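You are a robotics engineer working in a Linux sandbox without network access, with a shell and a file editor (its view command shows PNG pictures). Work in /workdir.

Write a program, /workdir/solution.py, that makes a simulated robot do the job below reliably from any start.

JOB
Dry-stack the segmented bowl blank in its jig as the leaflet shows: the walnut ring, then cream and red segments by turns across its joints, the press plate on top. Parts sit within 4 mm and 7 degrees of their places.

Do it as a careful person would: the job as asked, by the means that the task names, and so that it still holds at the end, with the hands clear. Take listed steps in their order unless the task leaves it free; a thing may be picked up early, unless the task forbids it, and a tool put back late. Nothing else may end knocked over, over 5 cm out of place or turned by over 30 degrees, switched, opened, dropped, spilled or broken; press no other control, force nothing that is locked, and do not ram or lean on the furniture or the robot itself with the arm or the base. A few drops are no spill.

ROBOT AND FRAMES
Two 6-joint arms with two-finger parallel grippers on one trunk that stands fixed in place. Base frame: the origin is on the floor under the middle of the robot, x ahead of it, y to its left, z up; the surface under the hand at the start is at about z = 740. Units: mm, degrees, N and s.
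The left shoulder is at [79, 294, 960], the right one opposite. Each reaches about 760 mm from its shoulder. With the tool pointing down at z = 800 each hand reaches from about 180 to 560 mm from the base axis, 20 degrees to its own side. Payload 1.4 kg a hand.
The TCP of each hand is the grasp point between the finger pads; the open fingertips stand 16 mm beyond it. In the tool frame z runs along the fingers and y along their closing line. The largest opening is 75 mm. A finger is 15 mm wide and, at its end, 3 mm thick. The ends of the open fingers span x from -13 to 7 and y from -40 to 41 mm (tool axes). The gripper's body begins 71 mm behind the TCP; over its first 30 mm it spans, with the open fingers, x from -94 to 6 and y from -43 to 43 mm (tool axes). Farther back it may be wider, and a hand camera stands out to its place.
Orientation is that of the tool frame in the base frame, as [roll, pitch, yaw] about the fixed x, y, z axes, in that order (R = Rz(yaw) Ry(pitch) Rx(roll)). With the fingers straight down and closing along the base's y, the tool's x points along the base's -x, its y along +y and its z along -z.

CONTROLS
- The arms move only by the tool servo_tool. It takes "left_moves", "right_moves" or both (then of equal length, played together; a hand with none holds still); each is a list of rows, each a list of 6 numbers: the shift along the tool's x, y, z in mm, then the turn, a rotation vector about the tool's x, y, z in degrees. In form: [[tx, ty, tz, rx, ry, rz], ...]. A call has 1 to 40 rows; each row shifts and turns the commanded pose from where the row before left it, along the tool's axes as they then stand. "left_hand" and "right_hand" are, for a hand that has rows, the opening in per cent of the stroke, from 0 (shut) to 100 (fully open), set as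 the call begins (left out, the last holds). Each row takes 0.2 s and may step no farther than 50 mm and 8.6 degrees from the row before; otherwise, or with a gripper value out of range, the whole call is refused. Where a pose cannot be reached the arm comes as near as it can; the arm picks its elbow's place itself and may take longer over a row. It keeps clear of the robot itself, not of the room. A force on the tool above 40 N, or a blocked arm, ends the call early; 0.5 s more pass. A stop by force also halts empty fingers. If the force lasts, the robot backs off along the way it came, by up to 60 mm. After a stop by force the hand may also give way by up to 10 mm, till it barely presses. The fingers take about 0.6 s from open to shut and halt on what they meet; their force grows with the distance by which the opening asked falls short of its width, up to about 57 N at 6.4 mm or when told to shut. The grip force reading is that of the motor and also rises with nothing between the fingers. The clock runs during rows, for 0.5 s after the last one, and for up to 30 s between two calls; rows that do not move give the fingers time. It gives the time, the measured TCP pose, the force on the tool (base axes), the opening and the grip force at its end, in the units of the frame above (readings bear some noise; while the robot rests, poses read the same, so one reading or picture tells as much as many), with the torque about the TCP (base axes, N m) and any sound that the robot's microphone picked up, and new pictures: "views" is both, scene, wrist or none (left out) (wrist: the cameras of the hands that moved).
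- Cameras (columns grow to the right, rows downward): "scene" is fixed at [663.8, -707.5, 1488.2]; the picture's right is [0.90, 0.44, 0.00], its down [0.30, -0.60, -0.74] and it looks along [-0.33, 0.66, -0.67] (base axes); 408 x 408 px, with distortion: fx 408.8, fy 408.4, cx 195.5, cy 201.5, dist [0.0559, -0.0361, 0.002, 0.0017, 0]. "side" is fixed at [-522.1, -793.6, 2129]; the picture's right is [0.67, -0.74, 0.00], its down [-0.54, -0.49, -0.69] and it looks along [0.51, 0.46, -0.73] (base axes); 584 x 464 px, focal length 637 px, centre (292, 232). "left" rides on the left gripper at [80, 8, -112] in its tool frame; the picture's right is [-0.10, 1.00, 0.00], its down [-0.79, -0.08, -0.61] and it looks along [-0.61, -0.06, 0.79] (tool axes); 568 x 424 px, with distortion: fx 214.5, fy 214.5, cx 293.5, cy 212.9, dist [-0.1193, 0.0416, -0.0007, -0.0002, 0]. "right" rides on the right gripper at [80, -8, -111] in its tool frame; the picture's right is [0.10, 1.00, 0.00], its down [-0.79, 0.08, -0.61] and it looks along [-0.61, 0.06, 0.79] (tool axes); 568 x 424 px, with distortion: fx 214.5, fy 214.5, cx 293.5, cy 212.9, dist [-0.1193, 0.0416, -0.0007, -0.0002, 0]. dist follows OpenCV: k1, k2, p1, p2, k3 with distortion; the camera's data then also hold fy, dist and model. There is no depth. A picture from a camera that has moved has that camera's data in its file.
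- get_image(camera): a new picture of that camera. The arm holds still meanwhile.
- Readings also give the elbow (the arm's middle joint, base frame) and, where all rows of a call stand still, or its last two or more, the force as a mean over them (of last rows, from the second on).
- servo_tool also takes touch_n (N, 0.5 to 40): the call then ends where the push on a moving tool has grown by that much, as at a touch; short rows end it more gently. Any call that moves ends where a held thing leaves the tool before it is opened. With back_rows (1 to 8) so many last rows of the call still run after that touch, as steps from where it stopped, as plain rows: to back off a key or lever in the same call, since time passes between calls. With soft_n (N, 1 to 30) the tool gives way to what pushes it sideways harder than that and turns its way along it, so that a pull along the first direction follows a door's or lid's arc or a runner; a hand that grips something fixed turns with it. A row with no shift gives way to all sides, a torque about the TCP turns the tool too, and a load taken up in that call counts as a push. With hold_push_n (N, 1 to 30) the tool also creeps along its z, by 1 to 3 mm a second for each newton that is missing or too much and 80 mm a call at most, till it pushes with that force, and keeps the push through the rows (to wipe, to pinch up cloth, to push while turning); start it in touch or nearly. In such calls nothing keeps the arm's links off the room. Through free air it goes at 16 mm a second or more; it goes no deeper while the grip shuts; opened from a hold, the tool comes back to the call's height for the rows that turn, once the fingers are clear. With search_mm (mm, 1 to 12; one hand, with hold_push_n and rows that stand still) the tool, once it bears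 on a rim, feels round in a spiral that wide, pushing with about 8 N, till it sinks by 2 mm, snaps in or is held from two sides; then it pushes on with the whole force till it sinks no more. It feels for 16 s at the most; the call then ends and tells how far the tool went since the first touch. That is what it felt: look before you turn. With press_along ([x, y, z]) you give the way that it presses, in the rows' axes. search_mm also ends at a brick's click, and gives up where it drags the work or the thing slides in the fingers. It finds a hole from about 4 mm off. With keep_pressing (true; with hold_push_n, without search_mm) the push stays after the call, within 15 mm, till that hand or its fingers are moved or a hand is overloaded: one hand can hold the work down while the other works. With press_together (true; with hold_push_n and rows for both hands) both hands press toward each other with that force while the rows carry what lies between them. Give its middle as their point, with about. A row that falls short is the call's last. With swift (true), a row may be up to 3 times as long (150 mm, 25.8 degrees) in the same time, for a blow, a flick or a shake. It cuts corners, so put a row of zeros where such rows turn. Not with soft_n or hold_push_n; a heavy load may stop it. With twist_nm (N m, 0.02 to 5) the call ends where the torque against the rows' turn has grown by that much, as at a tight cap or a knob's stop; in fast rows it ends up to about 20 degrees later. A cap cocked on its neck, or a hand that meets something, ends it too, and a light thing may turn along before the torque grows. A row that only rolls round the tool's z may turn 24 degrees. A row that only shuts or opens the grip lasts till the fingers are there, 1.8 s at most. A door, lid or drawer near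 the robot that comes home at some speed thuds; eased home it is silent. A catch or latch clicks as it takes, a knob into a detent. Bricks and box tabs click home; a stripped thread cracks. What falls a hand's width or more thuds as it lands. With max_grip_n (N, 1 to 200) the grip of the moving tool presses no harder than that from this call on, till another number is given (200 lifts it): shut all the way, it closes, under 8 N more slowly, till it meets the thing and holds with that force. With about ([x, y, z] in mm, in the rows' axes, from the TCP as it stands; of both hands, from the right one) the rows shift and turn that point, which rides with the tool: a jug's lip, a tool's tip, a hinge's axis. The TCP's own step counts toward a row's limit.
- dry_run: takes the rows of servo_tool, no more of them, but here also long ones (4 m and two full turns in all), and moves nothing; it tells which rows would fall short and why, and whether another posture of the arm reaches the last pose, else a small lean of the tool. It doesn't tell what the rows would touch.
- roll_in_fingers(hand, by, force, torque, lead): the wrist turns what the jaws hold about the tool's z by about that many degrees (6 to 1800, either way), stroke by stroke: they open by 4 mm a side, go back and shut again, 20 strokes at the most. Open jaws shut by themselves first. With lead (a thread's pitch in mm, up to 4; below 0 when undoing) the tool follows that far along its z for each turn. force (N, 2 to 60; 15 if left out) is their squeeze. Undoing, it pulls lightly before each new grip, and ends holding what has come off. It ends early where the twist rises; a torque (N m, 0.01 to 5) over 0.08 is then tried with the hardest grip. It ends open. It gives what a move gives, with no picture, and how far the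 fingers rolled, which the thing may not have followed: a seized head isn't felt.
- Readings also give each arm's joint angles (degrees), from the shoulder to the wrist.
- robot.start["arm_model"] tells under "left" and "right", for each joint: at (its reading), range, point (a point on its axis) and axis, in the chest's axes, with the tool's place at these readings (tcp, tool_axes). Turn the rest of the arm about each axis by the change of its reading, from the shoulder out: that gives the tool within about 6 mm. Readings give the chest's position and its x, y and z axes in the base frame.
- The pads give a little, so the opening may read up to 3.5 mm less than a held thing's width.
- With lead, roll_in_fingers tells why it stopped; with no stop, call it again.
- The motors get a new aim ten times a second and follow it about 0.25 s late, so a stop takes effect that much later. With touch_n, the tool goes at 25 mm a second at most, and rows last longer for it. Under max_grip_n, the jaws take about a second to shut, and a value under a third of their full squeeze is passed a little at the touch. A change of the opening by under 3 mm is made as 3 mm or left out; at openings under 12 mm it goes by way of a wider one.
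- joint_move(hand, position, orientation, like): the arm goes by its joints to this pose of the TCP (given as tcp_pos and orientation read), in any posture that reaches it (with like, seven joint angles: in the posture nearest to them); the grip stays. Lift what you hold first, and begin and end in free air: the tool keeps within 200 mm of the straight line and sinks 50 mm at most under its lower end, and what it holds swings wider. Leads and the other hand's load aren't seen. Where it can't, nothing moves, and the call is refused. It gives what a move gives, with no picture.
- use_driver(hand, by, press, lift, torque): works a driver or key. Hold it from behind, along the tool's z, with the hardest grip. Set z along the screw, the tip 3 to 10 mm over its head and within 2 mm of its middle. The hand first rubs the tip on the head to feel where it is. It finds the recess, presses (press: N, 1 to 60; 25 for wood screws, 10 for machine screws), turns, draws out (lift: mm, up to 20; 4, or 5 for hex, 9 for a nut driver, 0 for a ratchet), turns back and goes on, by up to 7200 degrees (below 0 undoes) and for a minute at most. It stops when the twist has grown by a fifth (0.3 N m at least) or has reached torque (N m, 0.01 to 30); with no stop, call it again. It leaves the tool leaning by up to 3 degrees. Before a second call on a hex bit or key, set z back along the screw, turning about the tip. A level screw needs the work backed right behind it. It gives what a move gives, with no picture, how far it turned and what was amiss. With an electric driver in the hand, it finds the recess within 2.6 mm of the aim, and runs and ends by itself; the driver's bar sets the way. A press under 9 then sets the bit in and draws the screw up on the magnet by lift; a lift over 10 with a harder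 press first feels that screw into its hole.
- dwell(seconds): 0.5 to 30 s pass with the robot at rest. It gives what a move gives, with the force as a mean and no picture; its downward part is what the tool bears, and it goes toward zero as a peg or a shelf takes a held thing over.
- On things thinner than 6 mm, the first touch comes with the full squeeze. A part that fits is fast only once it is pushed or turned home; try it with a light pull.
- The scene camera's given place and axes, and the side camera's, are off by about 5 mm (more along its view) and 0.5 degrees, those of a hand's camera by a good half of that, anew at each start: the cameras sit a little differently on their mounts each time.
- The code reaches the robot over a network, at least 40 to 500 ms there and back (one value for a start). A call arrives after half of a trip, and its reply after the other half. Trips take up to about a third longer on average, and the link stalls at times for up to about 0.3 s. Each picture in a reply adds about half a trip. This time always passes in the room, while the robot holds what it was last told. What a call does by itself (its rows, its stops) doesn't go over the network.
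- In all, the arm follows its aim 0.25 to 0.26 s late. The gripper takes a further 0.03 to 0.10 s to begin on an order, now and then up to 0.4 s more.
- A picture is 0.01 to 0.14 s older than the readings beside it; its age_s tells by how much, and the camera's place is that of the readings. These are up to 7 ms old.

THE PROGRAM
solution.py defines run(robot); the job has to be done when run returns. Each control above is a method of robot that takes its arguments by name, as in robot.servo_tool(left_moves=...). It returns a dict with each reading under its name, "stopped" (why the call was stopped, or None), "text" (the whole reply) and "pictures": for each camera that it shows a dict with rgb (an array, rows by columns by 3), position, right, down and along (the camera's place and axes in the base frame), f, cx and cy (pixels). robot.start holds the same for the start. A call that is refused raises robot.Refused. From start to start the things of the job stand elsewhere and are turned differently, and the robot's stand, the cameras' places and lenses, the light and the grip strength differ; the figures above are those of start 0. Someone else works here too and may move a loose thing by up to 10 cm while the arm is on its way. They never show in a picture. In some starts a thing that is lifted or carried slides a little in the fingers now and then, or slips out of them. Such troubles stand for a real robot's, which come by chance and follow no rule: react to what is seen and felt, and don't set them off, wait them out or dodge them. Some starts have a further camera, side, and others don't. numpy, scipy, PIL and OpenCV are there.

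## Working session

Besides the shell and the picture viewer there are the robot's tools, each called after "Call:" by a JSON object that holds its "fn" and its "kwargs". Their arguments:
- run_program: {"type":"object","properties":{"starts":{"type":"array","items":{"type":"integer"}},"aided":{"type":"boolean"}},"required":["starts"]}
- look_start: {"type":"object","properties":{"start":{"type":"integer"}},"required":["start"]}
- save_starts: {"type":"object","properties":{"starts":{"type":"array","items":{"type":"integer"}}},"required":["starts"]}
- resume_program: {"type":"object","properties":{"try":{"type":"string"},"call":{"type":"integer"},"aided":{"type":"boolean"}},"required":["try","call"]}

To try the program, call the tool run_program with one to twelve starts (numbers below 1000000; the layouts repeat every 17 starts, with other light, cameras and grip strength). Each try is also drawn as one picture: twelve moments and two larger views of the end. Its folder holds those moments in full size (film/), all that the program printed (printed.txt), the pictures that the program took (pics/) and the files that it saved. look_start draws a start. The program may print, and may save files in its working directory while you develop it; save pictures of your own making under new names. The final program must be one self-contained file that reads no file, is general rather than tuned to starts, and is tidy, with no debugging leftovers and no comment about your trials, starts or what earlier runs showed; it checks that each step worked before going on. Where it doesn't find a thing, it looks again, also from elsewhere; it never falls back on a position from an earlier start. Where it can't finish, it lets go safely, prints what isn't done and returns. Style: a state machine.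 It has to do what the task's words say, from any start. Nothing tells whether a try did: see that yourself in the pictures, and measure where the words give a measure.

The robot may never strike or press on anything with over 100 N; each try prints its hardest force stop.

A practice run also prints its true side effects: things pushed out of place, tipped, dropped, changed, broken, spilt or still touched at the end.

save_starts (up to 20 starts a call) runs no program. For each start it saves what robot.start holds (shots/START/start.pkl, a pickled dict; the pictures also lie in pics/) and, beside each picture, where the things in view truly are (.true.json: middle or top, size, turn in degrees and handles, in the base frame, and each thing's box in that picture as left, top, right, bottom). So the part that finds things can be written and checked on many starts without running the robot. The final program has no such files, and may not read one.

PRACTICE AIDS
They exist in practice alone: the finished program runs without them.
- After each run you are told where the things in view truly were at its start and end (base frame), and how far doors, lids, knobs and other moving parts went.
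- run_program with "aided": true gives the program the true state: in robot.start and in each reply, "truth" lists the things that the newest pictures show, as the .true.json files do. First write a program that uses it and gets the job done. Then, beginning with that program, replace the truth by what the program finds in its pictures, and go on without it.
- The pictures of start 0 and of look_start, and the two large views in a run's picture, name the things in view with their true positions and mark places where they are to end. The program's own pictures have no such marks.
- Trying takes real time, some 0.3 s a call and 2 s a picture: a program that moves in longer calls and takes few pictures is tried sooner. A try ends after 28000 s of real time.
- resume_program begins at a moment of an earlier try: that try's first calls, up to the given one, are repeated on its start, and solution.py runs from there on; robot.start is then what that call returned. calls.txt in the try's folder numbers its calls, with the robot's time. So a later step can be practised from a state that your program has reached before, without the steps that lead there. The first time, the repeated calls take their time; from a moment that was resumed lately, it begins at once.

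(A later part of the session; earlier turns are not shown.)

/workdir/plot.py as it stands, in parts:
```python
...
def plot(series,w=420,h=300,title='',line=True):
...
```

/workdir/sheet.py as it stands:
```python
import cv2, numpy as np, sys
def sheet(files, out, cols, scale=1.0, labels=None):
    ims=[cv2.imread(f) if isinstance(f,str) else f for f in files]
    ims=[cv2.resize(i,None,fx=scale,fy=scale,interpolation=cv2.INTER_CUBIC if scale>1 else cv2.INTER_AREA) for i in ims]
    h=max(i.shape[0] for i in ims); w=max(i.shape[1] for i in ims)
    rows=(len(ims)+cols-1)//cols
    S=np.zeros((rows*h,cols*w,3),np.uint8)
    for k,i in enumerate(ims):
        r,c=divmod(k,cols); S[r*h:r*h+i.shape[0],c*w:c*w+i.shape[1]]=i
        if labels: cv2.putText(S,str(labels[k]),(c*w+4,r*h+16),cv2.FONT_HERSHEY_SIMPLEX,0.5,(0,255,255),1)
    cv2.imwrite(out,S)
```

View /workdir/v/a.png

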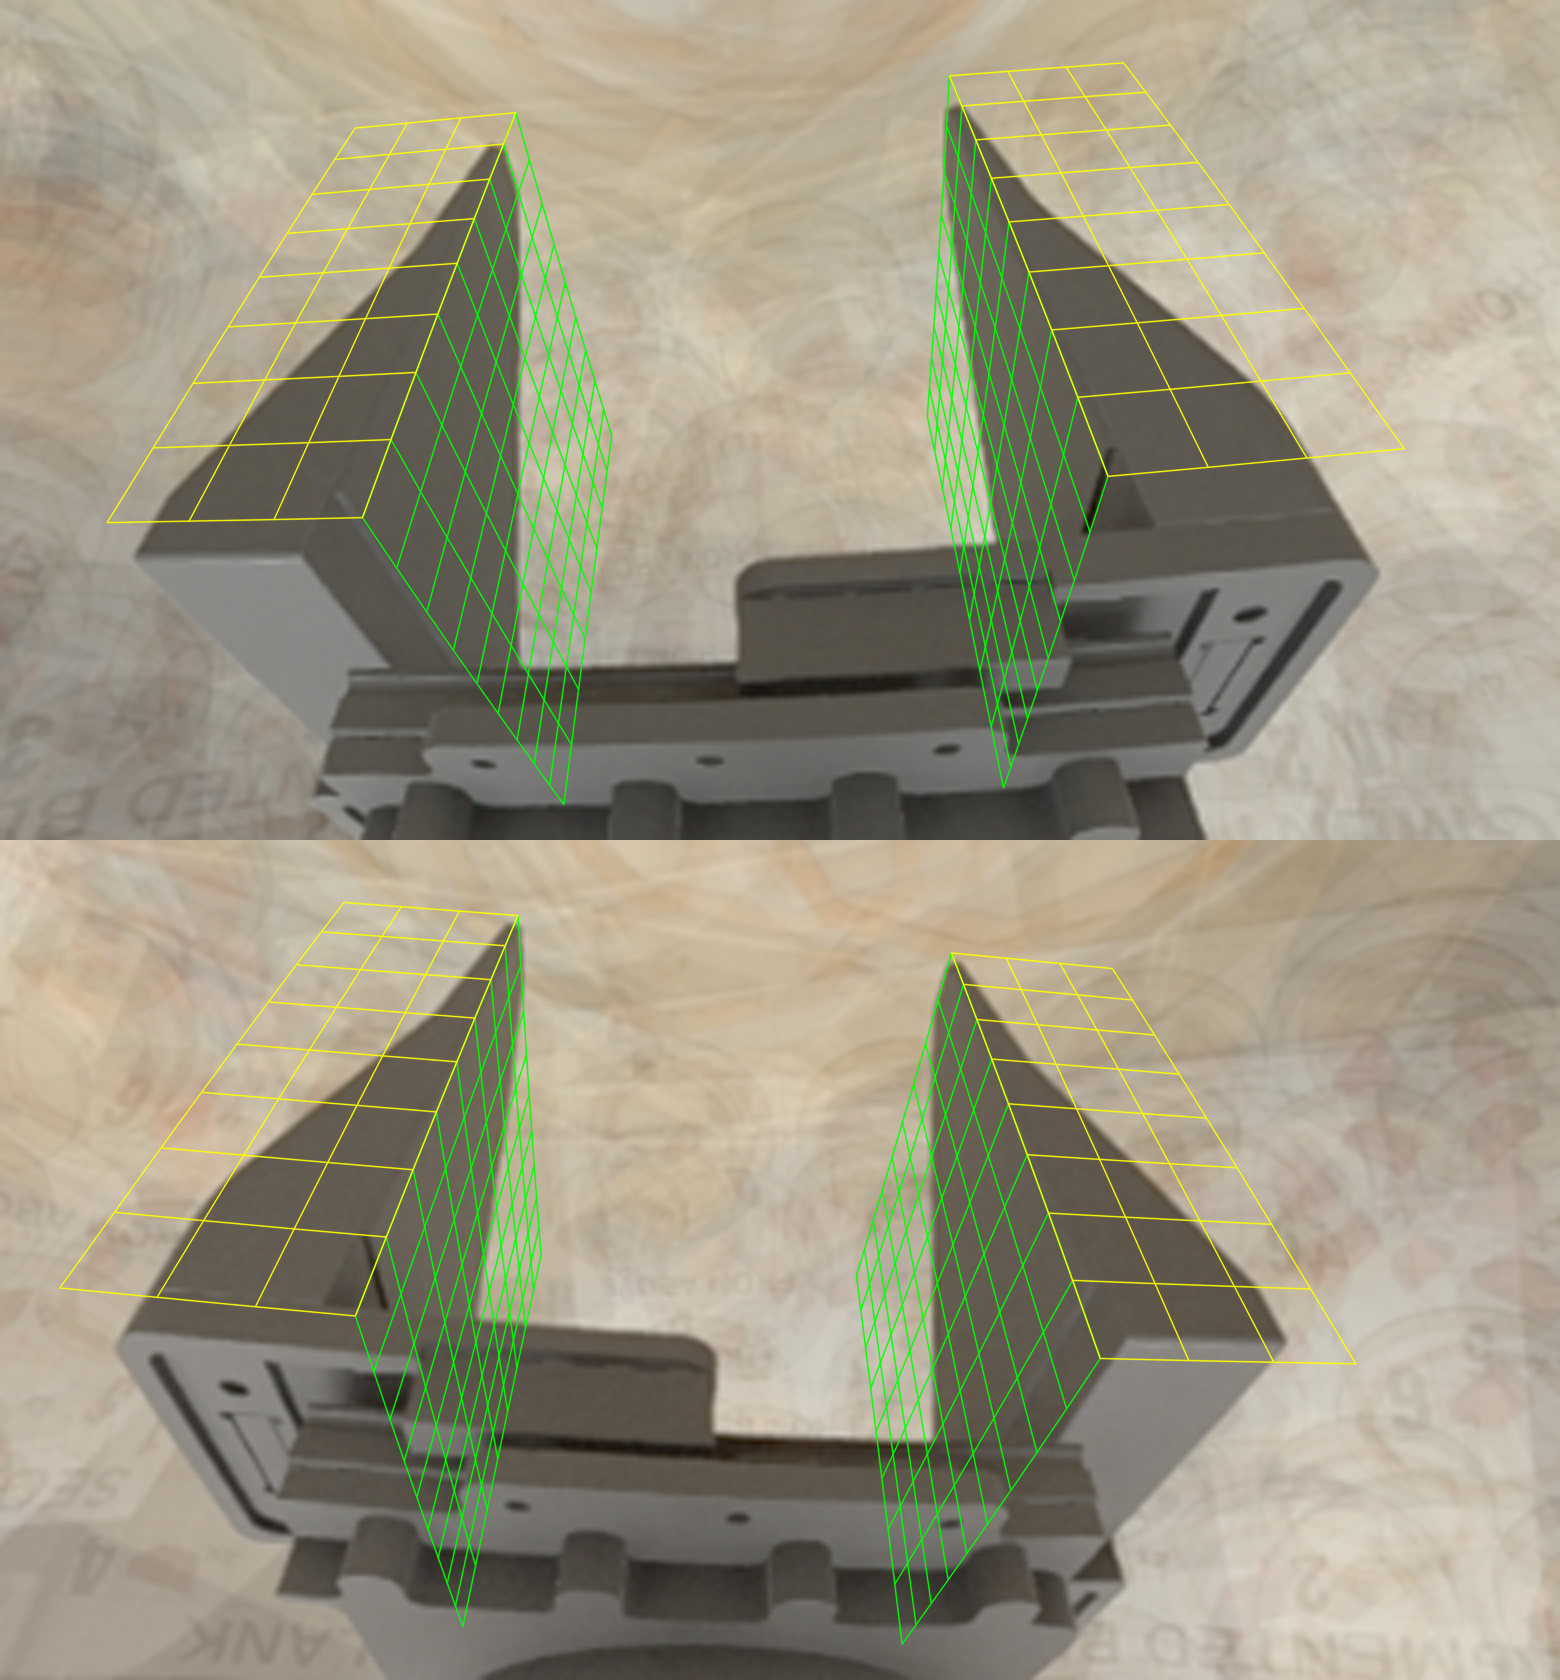

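```bash
mkdir -p /workdir/src && cd /workdir && cat > src/00_geometry.py <<'E'
"""Dry-stacks the segmented bowl blank in its jig.

The hand cameras find the parts by fitting their known shapes to the edges in
the pictures. Views of the jig calibrate the arms first. Every grip and every
placing is steered by a picture from close by and checked by another.
Lengths are in mm and angles in degrees; poses are 4 x 4 matrices.
"""
import itertools

import cv2
import numpy as np
from scipy.optimize import least_squares, linear_sum_assignment
from scipy.spatial import ConvexHull
from scipy.spatial.transform import Rotation

X, Y, Z = np.eye(3)


# ------------------------------------------------------------------- poses

def unit(v):
    return v / (np.linalg.norm(v, axis=-1, keepdims=True) + 1e-12)


def turn(rotation_vector):
    pose = np.eye(4)
    pose[:3, :3] = cv2.Rodrigues(np.radians(np.asarray(rotation_vector, float)))[0]
    return pose


def shift(vector):
    pose = np.eye(4)
    pose[:3, 3] = vector
    return pose


def inverse(pose):
    result = np.eye(4)
    result[:3, :3] = pose[:3, :3].T
    result[:3, 3] = -pose[:3, 3] @ pose[:3, :3]
    return result


def carry(pose, points):
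    return points @ pose[:3, :3].T + pose[:3, 3]


def moved(pose, step):
    """The pose shifted by step[:3] and turned by step[3:] about its own origin."""
    result = turn(step[3:]) @ pose
    result[:3, 3] = pose[:3, 3] + step[:3]
    return result


def step_between(start, end):
    rotation = Rotation.from_matrix(end[:3, :3] @ start[:3, :3].T)
    return np.r_[end[:3, 3] - start[:3, 3], rotation.as_rotvec(degrees=True)]


def heading(vector):
    return np.degrees(np.arctan2(vector[1], vector[0]))


def direction(angle):
    return np.array([np.cos(np.radians(angle)), np.sin(np.radians(angle)), 0.0])


def angle_between(a, b):
    return np.degrees(np.arccos(np.clip(unit(a) @ unit(b), -1, 1)))


def spread(*deviations):
    return np.diag(np.square(deviations, dtype=float))


# -------------------------------------------------------------- kinematics

FINGERS_DOWN = turn(180 * Y)
WRIST = np.array([-44.0, 0.0, -166.3])
UPPER_ARM, FOREARM, ELBOW_SET, WRIST_LINK = 264.0, 245.0, 60.0, 74.0


def arm_base(side):
    return np.array([60.0, 300.0 * side, 960.0])


def hand_pose(position, yaw, lean=0.0, roll=0.0):
    """Fingers down, leant about the level line across `yaw`, then rolled about themselves."""
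    return shift(position) @ turn(yaw * Z) @ turn(lean * Y) @ turn(roll * Z) @ FINGERS_DOWN


def forward(side, q):
    """The tool's pose for six joint angles; side is 1 (left) or -1 (right)."""
    pitch = q[1] + q[2] + q[3] - 180
    angles = np.radians([q[1], q[1] + q[2], q[1] + q[2] - 90, pitch + 180])
    links = np.array([UPPER_ARM, FOREARM, ELBOW_SET, WRIST_LINK])
    wrist = (arm_base(side) + (20 + links @ np.sin(angles)) * direction(-side * q[0])
             + links @ np.cos(angles) * Z)
    pose = (turn(-side * q[0] * Z) @ turn(pitch * Y) @ turn(side * (q[4] - 90) * X)
            @ turn(side * q[5] * Z) @ FINGERS_DOWN)
    pose[:3, 3] = wrist - pose[:3, :3] @ WRIST
    return pose


def backward(side, poses):
    """The joint angles for a pose or an array of poses; the elbow is straight where out of reach."""
    wrist = poses[..., :3, 3] + poses[..., :3, :3] @ WRIST - arm_base(side)
    azimuth = np.arctan2(wrist[..., 1], wrist[..., 0])
    cos, sin = np.cos(azimuth)[..., None], np.sin(azimuth)[..., None]
    axes = poses[..., :3, :3] @ FINGERS_DOWN[:3, :3]
    outward = cos * axes[..., 0, :] + sin * axes[..., 1, :]
    across = cos * axes[..., 1, :] - sin * axes[..., 0, :]
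    pitch = np.arctan2(outward[..., 2], axes[..., 2, 2])
    roll = -np.arcsin(np.clip(across[..., 2], -1, 1))
    yaw = np.arctan2(across[..., 0], across[..., 1])
    out = np.hypot(wrist[..., 0], wrist[..., 1]) + WRIST_LINK * np.sin(pitch) - 20
    up = wrist[..., 2] + WRIST_LINK * np.cos(pitch)
    lower = np.hypot(FOREARM, ELBOW_SET)
    bend = np.arccos(np.clip((out ** 2 + up ** 2 - UPPER_ARM ** 2 - lower ** 2)
                             / (2 * UPPER_ARM * lower), -1, 1))
    shoulder = np.arctan2(out, up) - np.arctan2(lower * np.sin(bend), UPPER_ARM + lower * np.cos(bend))
    elbow = bend + np.arctan2(ELBOW_SET, FOREARM)
    return np.degrees(np.stack([-side * azimuth, shoulder, elbow, pitch + np.pi - shoulder - elbow,
                                np.pi / 2 + side * roll, side * yaw], -1))
E
cat > /tmp/probe.py <<'E'
import pickle
np.set_printoptions(precision=2,suppress=True,linewidth=200)
LOG=[]
BAND=np.array([.3,1.2,.75,.6,.6,.55]); KICK=np.array([.6,1.7,.8,.7,.95,.8]); GAIN=np.array([.3,.4,.4,.39,.4,.34])
def read(r,h):
    T=shift(r[h+'_tcp_pos']); T[:3,:3]=Rotation.from_euler('xyz',r[h+'_orientation'],degrees=True).as_matrix(); return T
class Arm:
    def __init__(s,robot,h):
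        s.robot=robot;s.h=h;s.side=1 if h=='left' else -1; s.pose=s.aim=read(robot.start,h); s.q=backward(s.side,s.pose); s.extra=np.zeros((6,2))
    def take(s,r):
        s.pose=read(r,s.h); s.q=backward(s.side,s.pose); s.r=r
        if r['stopped']: print('STOP',r['stopped'])
    def play(s,path,**kw):
        rows=[]
        for q in path:
            T=forward(s.side,q); d=inverse(s.aim)@T; rows.append([float(x) for x in step_between(np.eye(4),d)]); s.aim=T
        for i in range(0,len(rows),40): s.take(s.robot.servo_tool(**{s.h+'_moves':rows[i:i+40]},**kw))
    def jm(s,T):
        s.take(s.robot.joint_move(hand=s.h,position=[float(x) for x in T[:3,3]],orientation=[float(x) for x in Rotation.from_matrix(T[:3,:3]).as_euler('xyz',degrees=True)])); s.aim=T
    def band(s):
        b=BAND.copy(); r=np.hypot(*(s.pose[:2,3]-arm_base(s.side)[:2])); b[1]=.35+.11*(r*.0215); return b
    def glide(s,T,step=20,hold=2,tag='glide',**kw):
        q0=s.q.copy(); d=step_between(s.pose,T); n=int(np.ceil(max(np.linalg.norm(d[:3])/step,np.linalg.norm(d[3:])/5,1)))
        Q=np.array([q0]+[backward(s.side,moved(s.pose,d*i/n)) for i in range(1,n+1)])
        dq=np.diff(Q,axis=0); lead=s.band()*np.clip(dq*n/.3,-1,1)
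        path=list(Q[1:]+lead); path+=[path[-1]]*hold+[Q[-1]]
        s.play(path,**kw); LOG.append((s.h,tag,q0,Q[-1]-q0,lead[-1],s.q-q0,step_between(T,s.pose),s.r['time_s'],n))
    def jac(s):
        T=forward(s.side,s.q); return np.array([step_between(T,forward(s.side,s.q+e*.01))/.01 for e in np.eye(6)]).T
    def settle(s,T,tol=.6,tolz=1.2,tag='s'):
        for it in range(10):
            e=step_between(s.pose,T)
            if np.hypot(*e[:2])<tol and abs(e[2])<tolz and np.linalg.norm(e[3:])<1.5: break
            J=s.jac(); W=np.array([1/tol,1/tol,1/tolz,1.,1,1.5]); best=None
            for use in itertools.product((0,1),repeat=6):
                u=np.flatnonzero(use)
                if not len(u): continue
                A=J[:,u]*W[:,None]; x=np.linalg.lstsq(A,e*W,rcond=None)[0]
                c=np.sum((A@x-e*W)**2)+np.sum((A*np.array([.1,.2,.25,.1,.07,.07])[u])**2)+np.sum((A*x*.15)**2)
                if best is None or c<best[0]: best=(c,u,x)
            dq=np.zeros(6); dq[best[1]]=best[2]; sg=np.sign(dq); k=(dq>0).astype(int)
            kick=KICK.copy(); kick[1]=s.band()[1]+.45
            amp=sg*(kick+s.extra[np.arange(6),k])+dq/GAIN
            q0=s.q.copy(); s.play([q0+np.clip(amp,-5,5),q0+dq]); got=s.q-q0
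            miss=(dq-got)*sg; s.extra[np.arange(6),k]+=np.where(np.abs(got)<.06,np.abs(sg)*.15,np.clip(.3*miss/GAIN,-.2,.2))
            LOG.append((s.h,'pulse',q0,dq,amp,got,step_between(T,s.pose),s.r['time_s'],it))
        LOG.append((s.h,tag,s.q,0,0,0,step_between(T,s.pose),s.r['time_s'],it))
def run(robot):
    rng=np.random.default_rng(int(abs(robot.start['left_tcp_pos'][1])*10))
    L=Arm(robot,'left');R=Arm(robot,'right'); PIC=[]
    for A in(L,R):
        for k in range(7):
            az=rng.uniform(-30,5)*A.side; r=rng.uniform(280,440); p=arm_base(A.side)+r*direction(az); p[2]=945
            T=hand_pose(p,az+rng.uniform(-90,90),rng.uniform(-20,0)*(k%2))
            A.jm(shift([0,0,10])@T)
            T=shift([0,0,-45])@T; A.glide(T,tag='g45'); A.settle(T,1.5,2,'s45')
            T=shift([0,0,-18])@T; A.glide(T,9,tag='g18'); A.settle(T,.8,1.5,'s18')
            T=T@shift([0,8*rng.choice([-1,1]),0]); A.glide(T,4,tag='g8'); A.settle(T,.6,1.5,'s8')
            T=shift([0,0,-6])@T; A.glide(T,3,tag='g6'); A.settle(T,.6,1.2,'s6')
            T=shift([0,0,25])@T; A.glide(T,12,tag='up25')
        A.jm(hand_pose([280,350*A.side,1000],0))
    L.jm(hand_pose([380,130,960],0))
    for p,rl,y in(([380,-40,1060],-50,0),([330,-40,1040],-60,0),([330,-40,1050],-55,-30)):
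        T=shift(p)@turn(-rl*X)@turn(y*Z)@FINGERS_DOWN
        try: R.jm(T)
        except robot.Refused as e: print(e); continue
        for w in(100,0):
            L.take(robot.servo_tool(left_moves=[[0]*6]*4,left_hand=w)); PIC.append((L.r,robot.get_image(camera='right')))
    pickle.dump((LOG,PIC),open('log.pkl','wb'))
    print('\n'*3+' '*3000)
E
cat src/00_geometry.py /tmp/probe.py > solution.py
python - <<'E'
import sys; sys.path.insert(0,'/workdir')
from solution import *
rng=np.random.default_rng(0)
for side in(1,-1):
    q=np.array([20,40,80,50,100,-70.]); print(backward(side,forward(side,q)))
for p,rl,y in(([380,-40,1060],-50,0),([330,-40,1040],-60,0),([330,-40,1050],-55,-30)):
    T=shift(p)@turn(-rl*X)@turn(y*Z)@FINGERS_DOWN; print(backward(-1,T),T[:3,2])
E
```

```text
[ 20.  40.  80.  50. 100. -70.]
[ 20.  40.  80.  50. 100. -70.]
[20.02 19.62 78.06 60.13 43.96 29.54] [ 0.    0.77 -0.64]
[ 20.27   5.87 106.1   37.06  35.67  36.45] [ 0.    0.87 -0.5 ]
[ 19.84   5.37 104.97  43.81  39.6   62.17] [ 0.    0.82 -0.57]
```

Call:
{"fn": "run_program", "kwargs": {"starts": [0,5,8]}}

```text
start 0: the program ran to its end; ended at 265 s after 190 calls; force stops 0; side effects: none; picture: runs/009_start0/film.png
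truly, at the start (base frame, mm): ring jig middle [455.0, 64.0, 779.0], turned -30.0 degrees; walnut segment middle [319.0, 264.0, 758.0], turned 85.0 degrees; walnut segment middle [331.0, 390.0, 758.0], turned -93.0 degrees; walnut segment middle [320.0, 512.0, 758.0], turned -50.0 degrees; walnut segment middle [394.0, 302.0, 758.0], turned -92.0 degrees; walnut segment middle [370.0, 385.0, 758.0], turned -89.0 degrees; walnut segment middle [383.0, 509.0, 758.0], turned 55.0 degrees; walnut segment middle [444.0, 302.0, 758.0], turned 85.0 degrees; walnut segment middle [517.0, 281.0, 758.0], turned -143.0 degrees; maple segment middle [315.0, -212.0, 758.0], turned 33.0 degrees; padauk segment middle [311.0, -303.0, 758.0], turned -121.0 degrees; maple segment middle [406.0, -183.0, 758.0], turned 166.0 degrees; padauk segment middle [391.0, -356.0, 749.0], turned -89.0 degrees; maple segment middle [473.0, -156.0, 758.0], turned -96.0 degrees; padauk segment middle [473.0, -260.0, 758.0], turned -89.0 degrees; maple segment middle [537.0, -156.0, 758.0], turned -95.0 degrees
truly, at the end (base frame, mm): ring jig middle [455.0, 64.0, 779.0], turned -30.0 degrees; walnut segment middle [319.0, 264.0, 758.0], turned 85.0 degrees; walnut segment middle [331.0, 390.0, 758.0], turned -93.0 degrees; walnut segment middle [320.0, 512.0, 758.0], turned -50.0 degrees; walnut segment middle [394.0, 302.0, 758.0], turned -92.0 degrees; walnut segment middle [370.0, 385.0, 758.0], turned -89.0 degrees; walnut segment middle [383.0, 509.0, 758.0], turned 55.0 degrees; walnut segment middle [444.0, 302.0, 758.0], turned 85.0 degrees; walnut segment middle [517.0, 281.0, 758.0], turned -143.0 degrees; maple segment middle [315.0, -212.0, 758.0], turned 33.0 degrees; padauk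 segment middle [311.0, -303.0, 758.0], turned -121.0 degrees; maple segment middle [406.0, -183.0, 758.0], turned 166.0 degrees; padauk segment middle [391.0, -356.0, 749.0], turned -89.0 degrees; maple segment middle [473.0, -156.0, 758.0], turned -96.0 degrees; padauk segment middle [473.0, -260.0, 758.0], turned -89.0 degrees; maple segment middle [537.0, -156.0, 758.0], turned -95.0 degrees

start 5: the program ran to its end; ended at 266 s after 195 calls; force stops 0; side effects: none; picture: runs/009_start5/film.png
truly, at the start (base frame, mm): ring jig middle [430.0, 122.0, 779.0], turned -90.0 degrees; walnut segment middle [302.0, 282.0, 758.0], turned 125.0 degrees; walnut segment middle [321.0, 399.0, 758.0], turned -99.0 degrees; walnut segment middle [328.0, 531.0, 758.0], turned 138.0 degrees; walnut segment middle [373.0, 273.0, 758.0], turned -126.0 degrees; walnut segment middle [376.0, 411.0, 758.0], turned 48.0 degrees; walnut segment middle [400.0, 491.0, 758.0], turned -47.0 degrees; walnut segment middle [440.0, 301.0, 758.0], turned -90.0 degrees; walnut segment middle [515.0, 292.0, 758.0], turned 174.0 degrees; maple segment middle [343.0, -93.0, 758.0], turned -84.0 degrees; padauk segment middle [318.0, -156.0, 758.0], turned 4.0 degrees; maple segment middle [407.0, -92.0, 758.0], turned -83.0 degrees; padauk segment middle [417.0, -233.0, 758.0], turned 59.0 degrees; maple segment middle [471.0, -92.0, 758.0], turned -95.0 degrees; padauk segment middle [476.0, -215.0, 758.0], turned -90.0 degrees; maple segment middle [567.0, -50.0, 758.0], turned -153.0 degrees
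truly, at the end (base frame, mm): ring jig middle [430.0, 122.0, 779.0], turned -90.0 degrees; walnut segment middle [302.0, 282.0, 758.0], turned 125.0 degrees; walnut segment middle [321.0, 399.0, 758.0], turned -99.0 degrees; walnut segment middle [328.0, 531.0, 758.0], turned 138.0 degrees; walnut segment middle [373.0, 273.0, 758.0], turned -126.0 degrees; walnut segment middle [376.0, 411.0, 758.0], turned 48.0 degrees; walnut segment middle [400.0, 491.0, 758.0], turned -47.0 degrees; walnut segment middle [440.0, 301.0, 758.0], turned -90.0 degrees; walnut segment middle [515.0, 292.0, 758.0], turned 174.0 degrees; maple segment middle [343.0, -93.0, 758.0], turned -84.0 degrees; padauk segment middle [318.0, -156.0, 758.0], turned 4.0 degrees; maple segment middle [407.0, -92.0, 758.0], turned -83.0 degrees; padauk segment middle [417.0, -233.0, 758.0], turned 59.0 degrees; maple segment middle [471.0, -92.0, 758.0], turned -95.0 degrees; padauk segment middle [476.0, -215.0, 758.0], turned -90.0 degrees; maple segment middle [567.0, -50.0, 758.0], turned -153.0 degrees

start 8: the program crashed; ended at 0 s after 1 calls; force stops 0; side effects: none; picture: runs/009_start8/film.png
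truly, at the start (base frame, mm): ring jig middle [430.0, 122.0, 779.0], turned -90.0 degrees; walnut segment middle [311.0, 292.0, 758.0], turned 25.0 degrees; walnut segment middle [327.0, 406.0, 758.0], turned -97.0 degrees; walnut segment middle [314.0, 481.0, 758.0], turned 131.0 degrees; walnut segment middle [381.0, 301.0, 758.0], turned 16.0 degrees; walnut segment middle [400.0, 391.0, 758.0], turned -7.0 degrees; walnut segment middle [392.0, 542.0, 758.0], turned -19.0 degrees; walnut segment middle [460.0, 305.0, 758.0], turned 22.0 degrees; walnut segment middle [513.0, 310.0, 758.0], turned -94.0 degrees; maple segment middle [302.0, -91.0, 758.0], turned -150.0 degrees; padauk segment middle [342.0, -252.0, 758.0], turned -114.0 degrees; maple segment middle [368.0, -69.0, 758.0], turned 95.0 degrees; padauk segment middle [372.0, -179.0, 758.0], turned -9.0 degrees; maple segment middle [468.0, -103.0, 758.0], turned -95.0 degrees; padauk segment middle [469.0, -207.0, 758.0], turned -88.0 degrees; maple segment middle [531.0, -69.0, 758.0], turned 134.0 degrees
truly, at the end (base frame, mm): ring jig middle [430.0, 122.0, 779.0], turned -90.0 degrees; walnut segment middle [311.0, 292.0, 758.0], turned 25.0 degrees; walnut segment middle [327.0, 406.0, 758.0], turned -97.0 degrees; walnut segment middle [314.0, 481.0, 758.0], turned 131.0 degrees; walnut segment middle [381.0, 301.0, 758.0], turned 16.0 degrees; walnut segment middle [400.0, 391.0, 758.0], turned -7.0 degrees; walnut segment middle [392.0, 542.0, 758.0], turned -19.0 degrees; walnut segment middle [460.0, 305.0, 758.0], turned 22.0 degrees; walnut segment middle [513.0, 310.0, 758.0], turned -94.0 degrees; maple segment middle [302.0, -91.0, 758.0], turned -150.0 degrees; padauk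 segment middle [342.0, -252.0, 758.0], turned -114.0 degrees; maple segment middle [368.0, -69.0, 758.0], turned 95.0 degrees; padauk segment middle [372.0, -179.0, 758.0], turned -9.0 degrees; maple segment middle [468.0, -103.0, 758.0], turned -95.0 degrees; padauk segment middle [469.0, -207.0, 758.0], turned -88.0 degrees; maple segment middle [531.0, -69.0, 758.0], turned 134.0 degrees
Traceback (most recent call last):
  File "solution.py", line 179, in run
    A.jm(shift([0,0,10])@T)
    ~~~~^^^^^^^^^^^^^^^^^^^
  File "solution.py", line 143, in jm
    s.take(s.robot.joint_move(hand=s.h,position=[float(x) for x in T[:3,3]],orientation=[float(x) for x in Rotation.from_matrix(T[:3,:3]).as_euler('xyz',degrees=True)])); s.aim=T
           ~~~~~~~~~~~~~~~~~~^^^^^^^^^^^^^^^^^^^^^^^^^^^^^^^^^^^^^^^^^^^^^^^^^^^^^^^^^^^^^^^^^^^^^^^^^^^^^^^^^^^^^^^^^^^^^^^^^^^^^^^^^^^^^^^^^^^^^^^^^^^^^^^^^^^^^^^^^^^
Refused: it found no way there; nothing moved
```

```bash
cd /workdir && cat > /tmp/a.py <<'E'
import pickle,cv2,sys,numpy as np
np.set_printoptions(precision=2,suppress=True,linewidth=200)
sys.path.insert(0,'/workdir')
from sheet import sheet; from plot import plot
LOG=[];PIC=[]
for s in(0,5):
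    a,b=pickle.load(open(f'runs/009_start{s}/log.pkl','rb')); LOG+=a;PIC+=b
for tag in('g45','g18','g8','g6','up25'):
    E=np.array([l[6] for l in LOG if l[1]==tag]); Q=np.array([(l[5]-l[3])*np.sign(l[3]) for l in LOG if l[1]==tag])
    print(tag,'mean',E.mean(0),'sd',E.std(0),'max',np.abs(E).max(0),'\n    overshoot',Q.mean(0),Q.std(0))
for tag in('s45','s18','s8','s6'):
    print(tag,[l[8] for l in LOG if l[1]==tag])
ims=[]
for j in range(6):
    P=[l for l in LOG if l[1]=='pulse' and l[3][j]!=0]
    ims.append(plot([([l[4][j] for l in P],[l[5][j] for l in P])],title=f'j{j} amp->got',line=False))
for j in range(6):
    P=[l for l in LOG if l[1]=='pulse']
    ims.append(plot([([l[3][j] for l in P],[l[5][j] for l in P])],title=f'j{j} want->got',line=False))
for j in range(6):
    ims.append(plot([([l[3][j] for l in LOG if l[1]==t],[l[5][j]-l[3][j] for l in LOG if l[1]==t]) for t in('g45','g18','g8','g6','up25')],title=f'j{j} glide want->err',line=False))
sheet(ims,'v/a.png',3)
sheet([p[1]['pictures']['right']['rgb'][...,::-1].copy() for p in PIC[:6]],'v/b.png',3)
s=pickle.load(open('shots/8/start.pkl','rb')); print(s['left_tcp_pos'],s['right_tcp_pos'],s['left_joint angles'])
for i in range(17):
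    s=pickle.load(open(f'shots/{i}/start.pkl','rb')); print(i,s['left_tcp_pos'],s['right_tcp_pos'])
E
python /tmp/a.py
```

```text
g45 mean [-1.84  0.11 -2.03  0.02  0.55  0.02] sd [0.79 1.34 0.73 0.27 0.15 0.26] max [4.11 2.84 3.7  0.55 0.82 0.55] 
    overshoot [-0.1   0.17  0.21 -0.14 -0.21 -0.19] [0.09 0.23 0.25 0.18 0.11 0.12]
g18 mean [-1.17  0.06 -1.25 -0.03  0.32 -0.03] sd [0.65 0.71 0.6  0.21 0.14 0.1 ] max [2.51 1.59 2.7  0.56 0.75 0.21] 
    overshoot [-0.08  0.14  0.12 -0.1  -0.14 -0.07] [0.09 0.15 0.26 0.21 0.09 0.1 ]
g8 mean [-0.68 -0.1  -1.07 -0.03  0.19  0.03] sd [0.84 0.81 1.03 0.18 0.21 0.11] max [2.15 1.99 3.5  0.38 0.67 0.27] 
    overshoot [-0.11 -0.14 -0.03  0.01 -0.14 -0.08] [0.06 0.19 0.26 0.16 0.1  0.13]
g6 mean [-0.73  0.01 -0.67  0.    0.17  0.02] sd [0.84 0.48 1.09 0.21 0.25 0.09] max [2.74 0.99 2.8  0.41 0.8  0.18] 
    overshoot [-0.08  0.05  0.1  -0.04 -0.17 -0.08] [0.06 0.18 0.25 0.22 0.1  0.07]
up25 mean [-0.79  0.04 -1.86 -0.02  0.26  0.02] sd [0.72 0.5  0.96 0.21 0.16 0.09] max [2.39 1.26 3.8  0.5  0.71 0.17] 
    overshoot [-0.09 -0.16 -0.2  -0.08 -0.14 -0.06] [0.06 0.22 0.25 0.18 0.09 0.08]
s45 [1, 1, 1, 1, 0, 1, 1, 1, 1, 0, 3, 1, 8, 1, 2, 0, 1, 1, 1, 2, 2, 0, 1, 1, 1, 1, 7, 1]
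s18 [1, 1, 3, 1, 1, 0, 0, 1, 2, 1, 0, 2, 0, 1, 4, 2, 1, 1, 4, 1, 1, 4, 0, 2, 1, 1, 1, 1]
s8 [2, 0, 1, 2, 1, 2, 1, 3, 2, 4, 0, 1, 2, 1, 2, 2, 1, 1, 1, 2, 2, 2, 2, 2, 2, 3, 1, 0]
s6 [2, 2, 4, 2, 0, 0, 3, 0, 5, 0, 9, 0, 1, 2, 2, 1, 1, 1, 0, 2, 0, 8, 1, 0, 3, 4, 1, 1]Traceback (most recent call last):
  File "/tmp/a.py", line 16, in <module>
    ims.append(plot([([l[4][j] for l in P],[l[5][j] for l in P])],title=f'j{j} amp->got',line=False))
               ~~~~^^^^^^^^^^^^^^^^^^^^^^^^^^^^^^^^^^^^^^^^^^^^^^^^^^^^^^^^^^^^^^^^^^^^^^^^^^^^^^^^^
  File "/workdir/plot.py", line 6, in plot
    x0,x1,y0,y1=X.min(),X.max()+1e-9,Y.min(),Y.max()+1e-9
                ~~~~~^^
    return umr_minimum(a, axis, None, out, keepdims, initial, where)
ValueError: zero-size array to reduction operation minimum which has no identity
```

View /workdir/v/a.png

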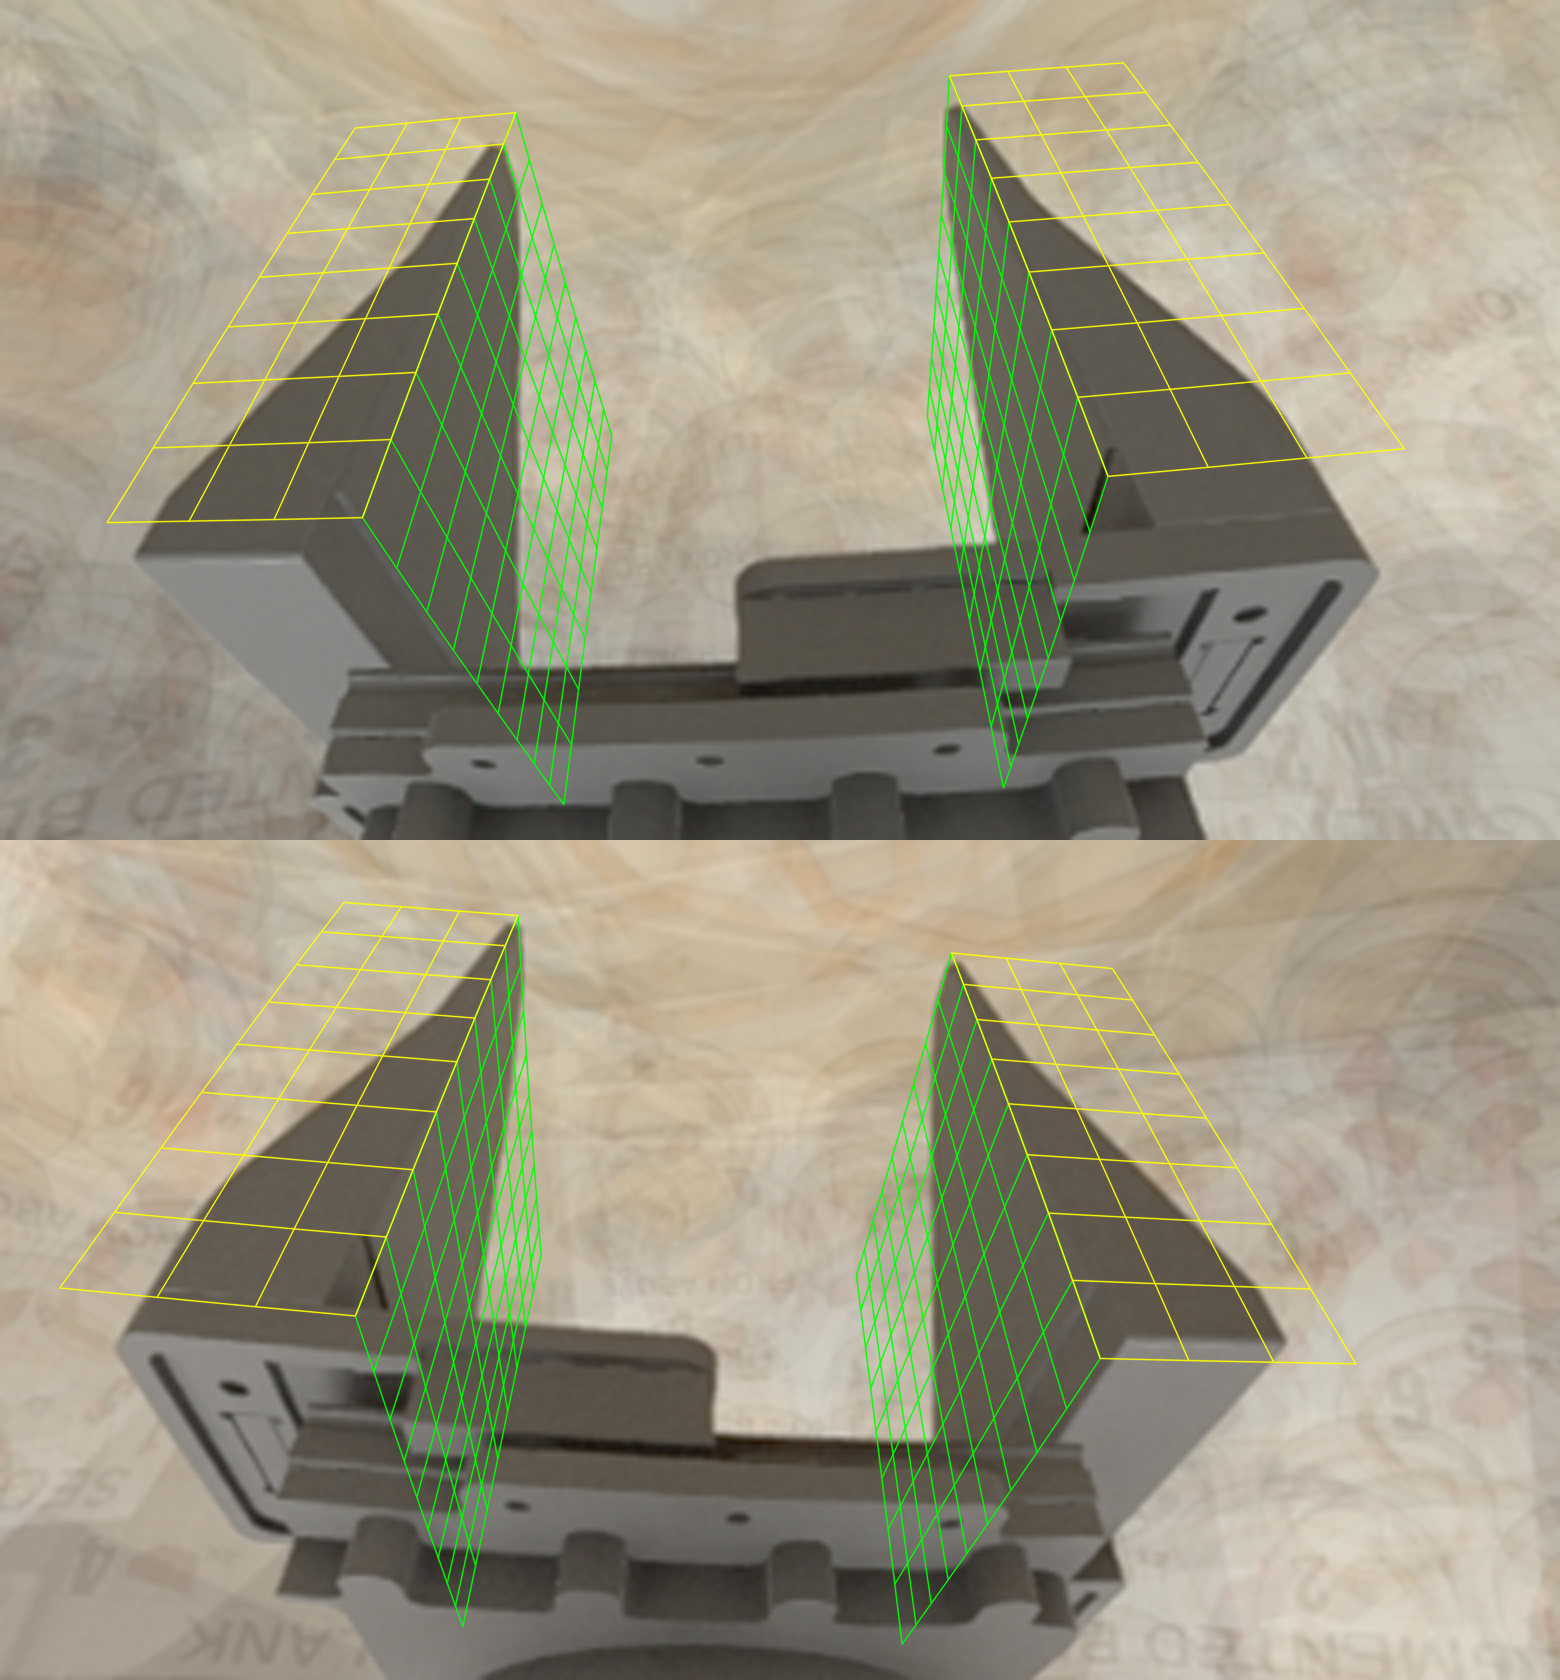

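View /workdir/v/b.png

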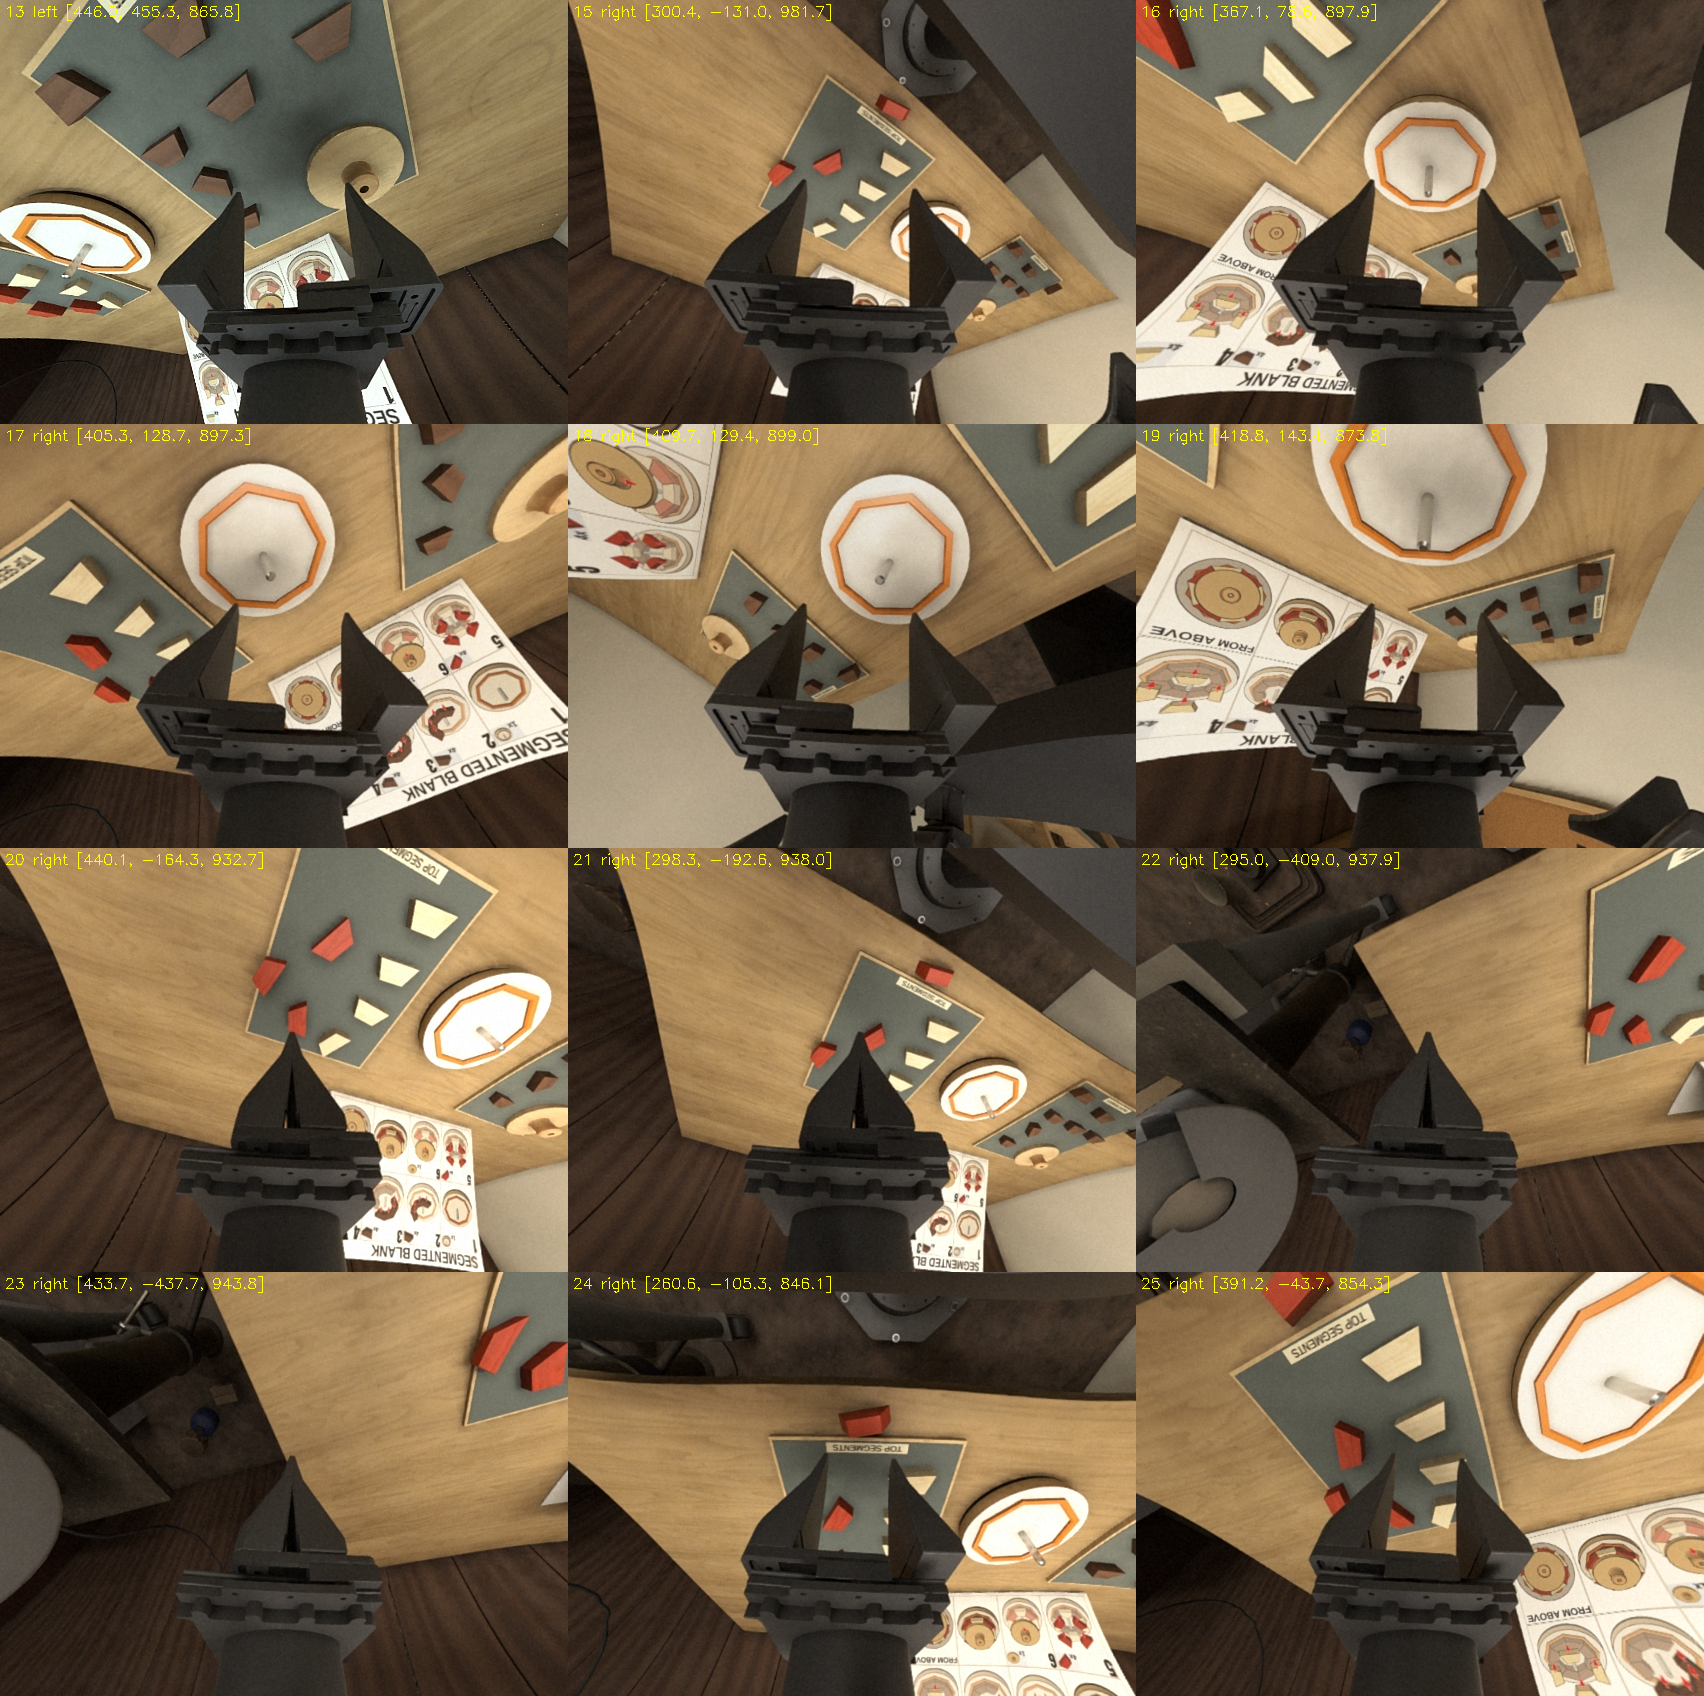

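```bash
cd /workdir && sed -i "s/    P=\[l for l in LOG if l\[1\]=='pulse' and l\[3\]\[j\]!=0\]/    P=[l for l in LOG if l[1]=='pulse']/" /tmp/a.py && python /tmp/a.py | tail -18
```

```text
[291.4, 161.2, 1022.9] [288.5, -418.7, 961.1] [26.7, 8.6, 0.0, 85.6, 85.8, 89.8, 26.1]
0 [344.2, 194.9, 963.9] [266.0, -457.6, 1018.1]
1 [318.7, 235.2, 996.0] [268.0, -42.3, 964.6]
2 [354.7, 243.9, 964.8] [317.9, -97.8, 964.2]
3 [324.9, 224.9, 964.0] [269.1, -37.4, 999.7]
4 [326.4, 225.1, 1010.4] [321.0, -84.8, 964.6]
5 [320.6, 233.1, 962.9] [314.6, -106.0, 963.6]
6 [347.4, 188.4, 964.1] [320.6, -89.6, 964.3]
7 [323.7, 226.6, 1006.5] [288.4, -420.4, 960.5]
8 [291.4, 161.2, 1022.9] [288.5, -418.7, 961.1]
9 [360.9, 287.5, 963.4] [268.1, -31.3, 964.2]
10 [274.2, 445.2, 1011.2] [302.9, -134.7, 964.0]
11 [299.6, 256.9, 963.6] [294.3, -406.2, 959.8]
12 [327.5, 222.5, 963.5] [268.2, -54.2, 963.4]
13 [268.4, 455.3, 961.9] [256.7, -471.9, 961.3]
14 [339.4, 199.2, 963.8] [299.7, -143.4, 964.1]
15 [322.7, 228.5, 963.6] [266.7, -39.5, 965.1]
16 [270.8, 451.9, 960.0] [255.1, -473.8, 1023.2]
```

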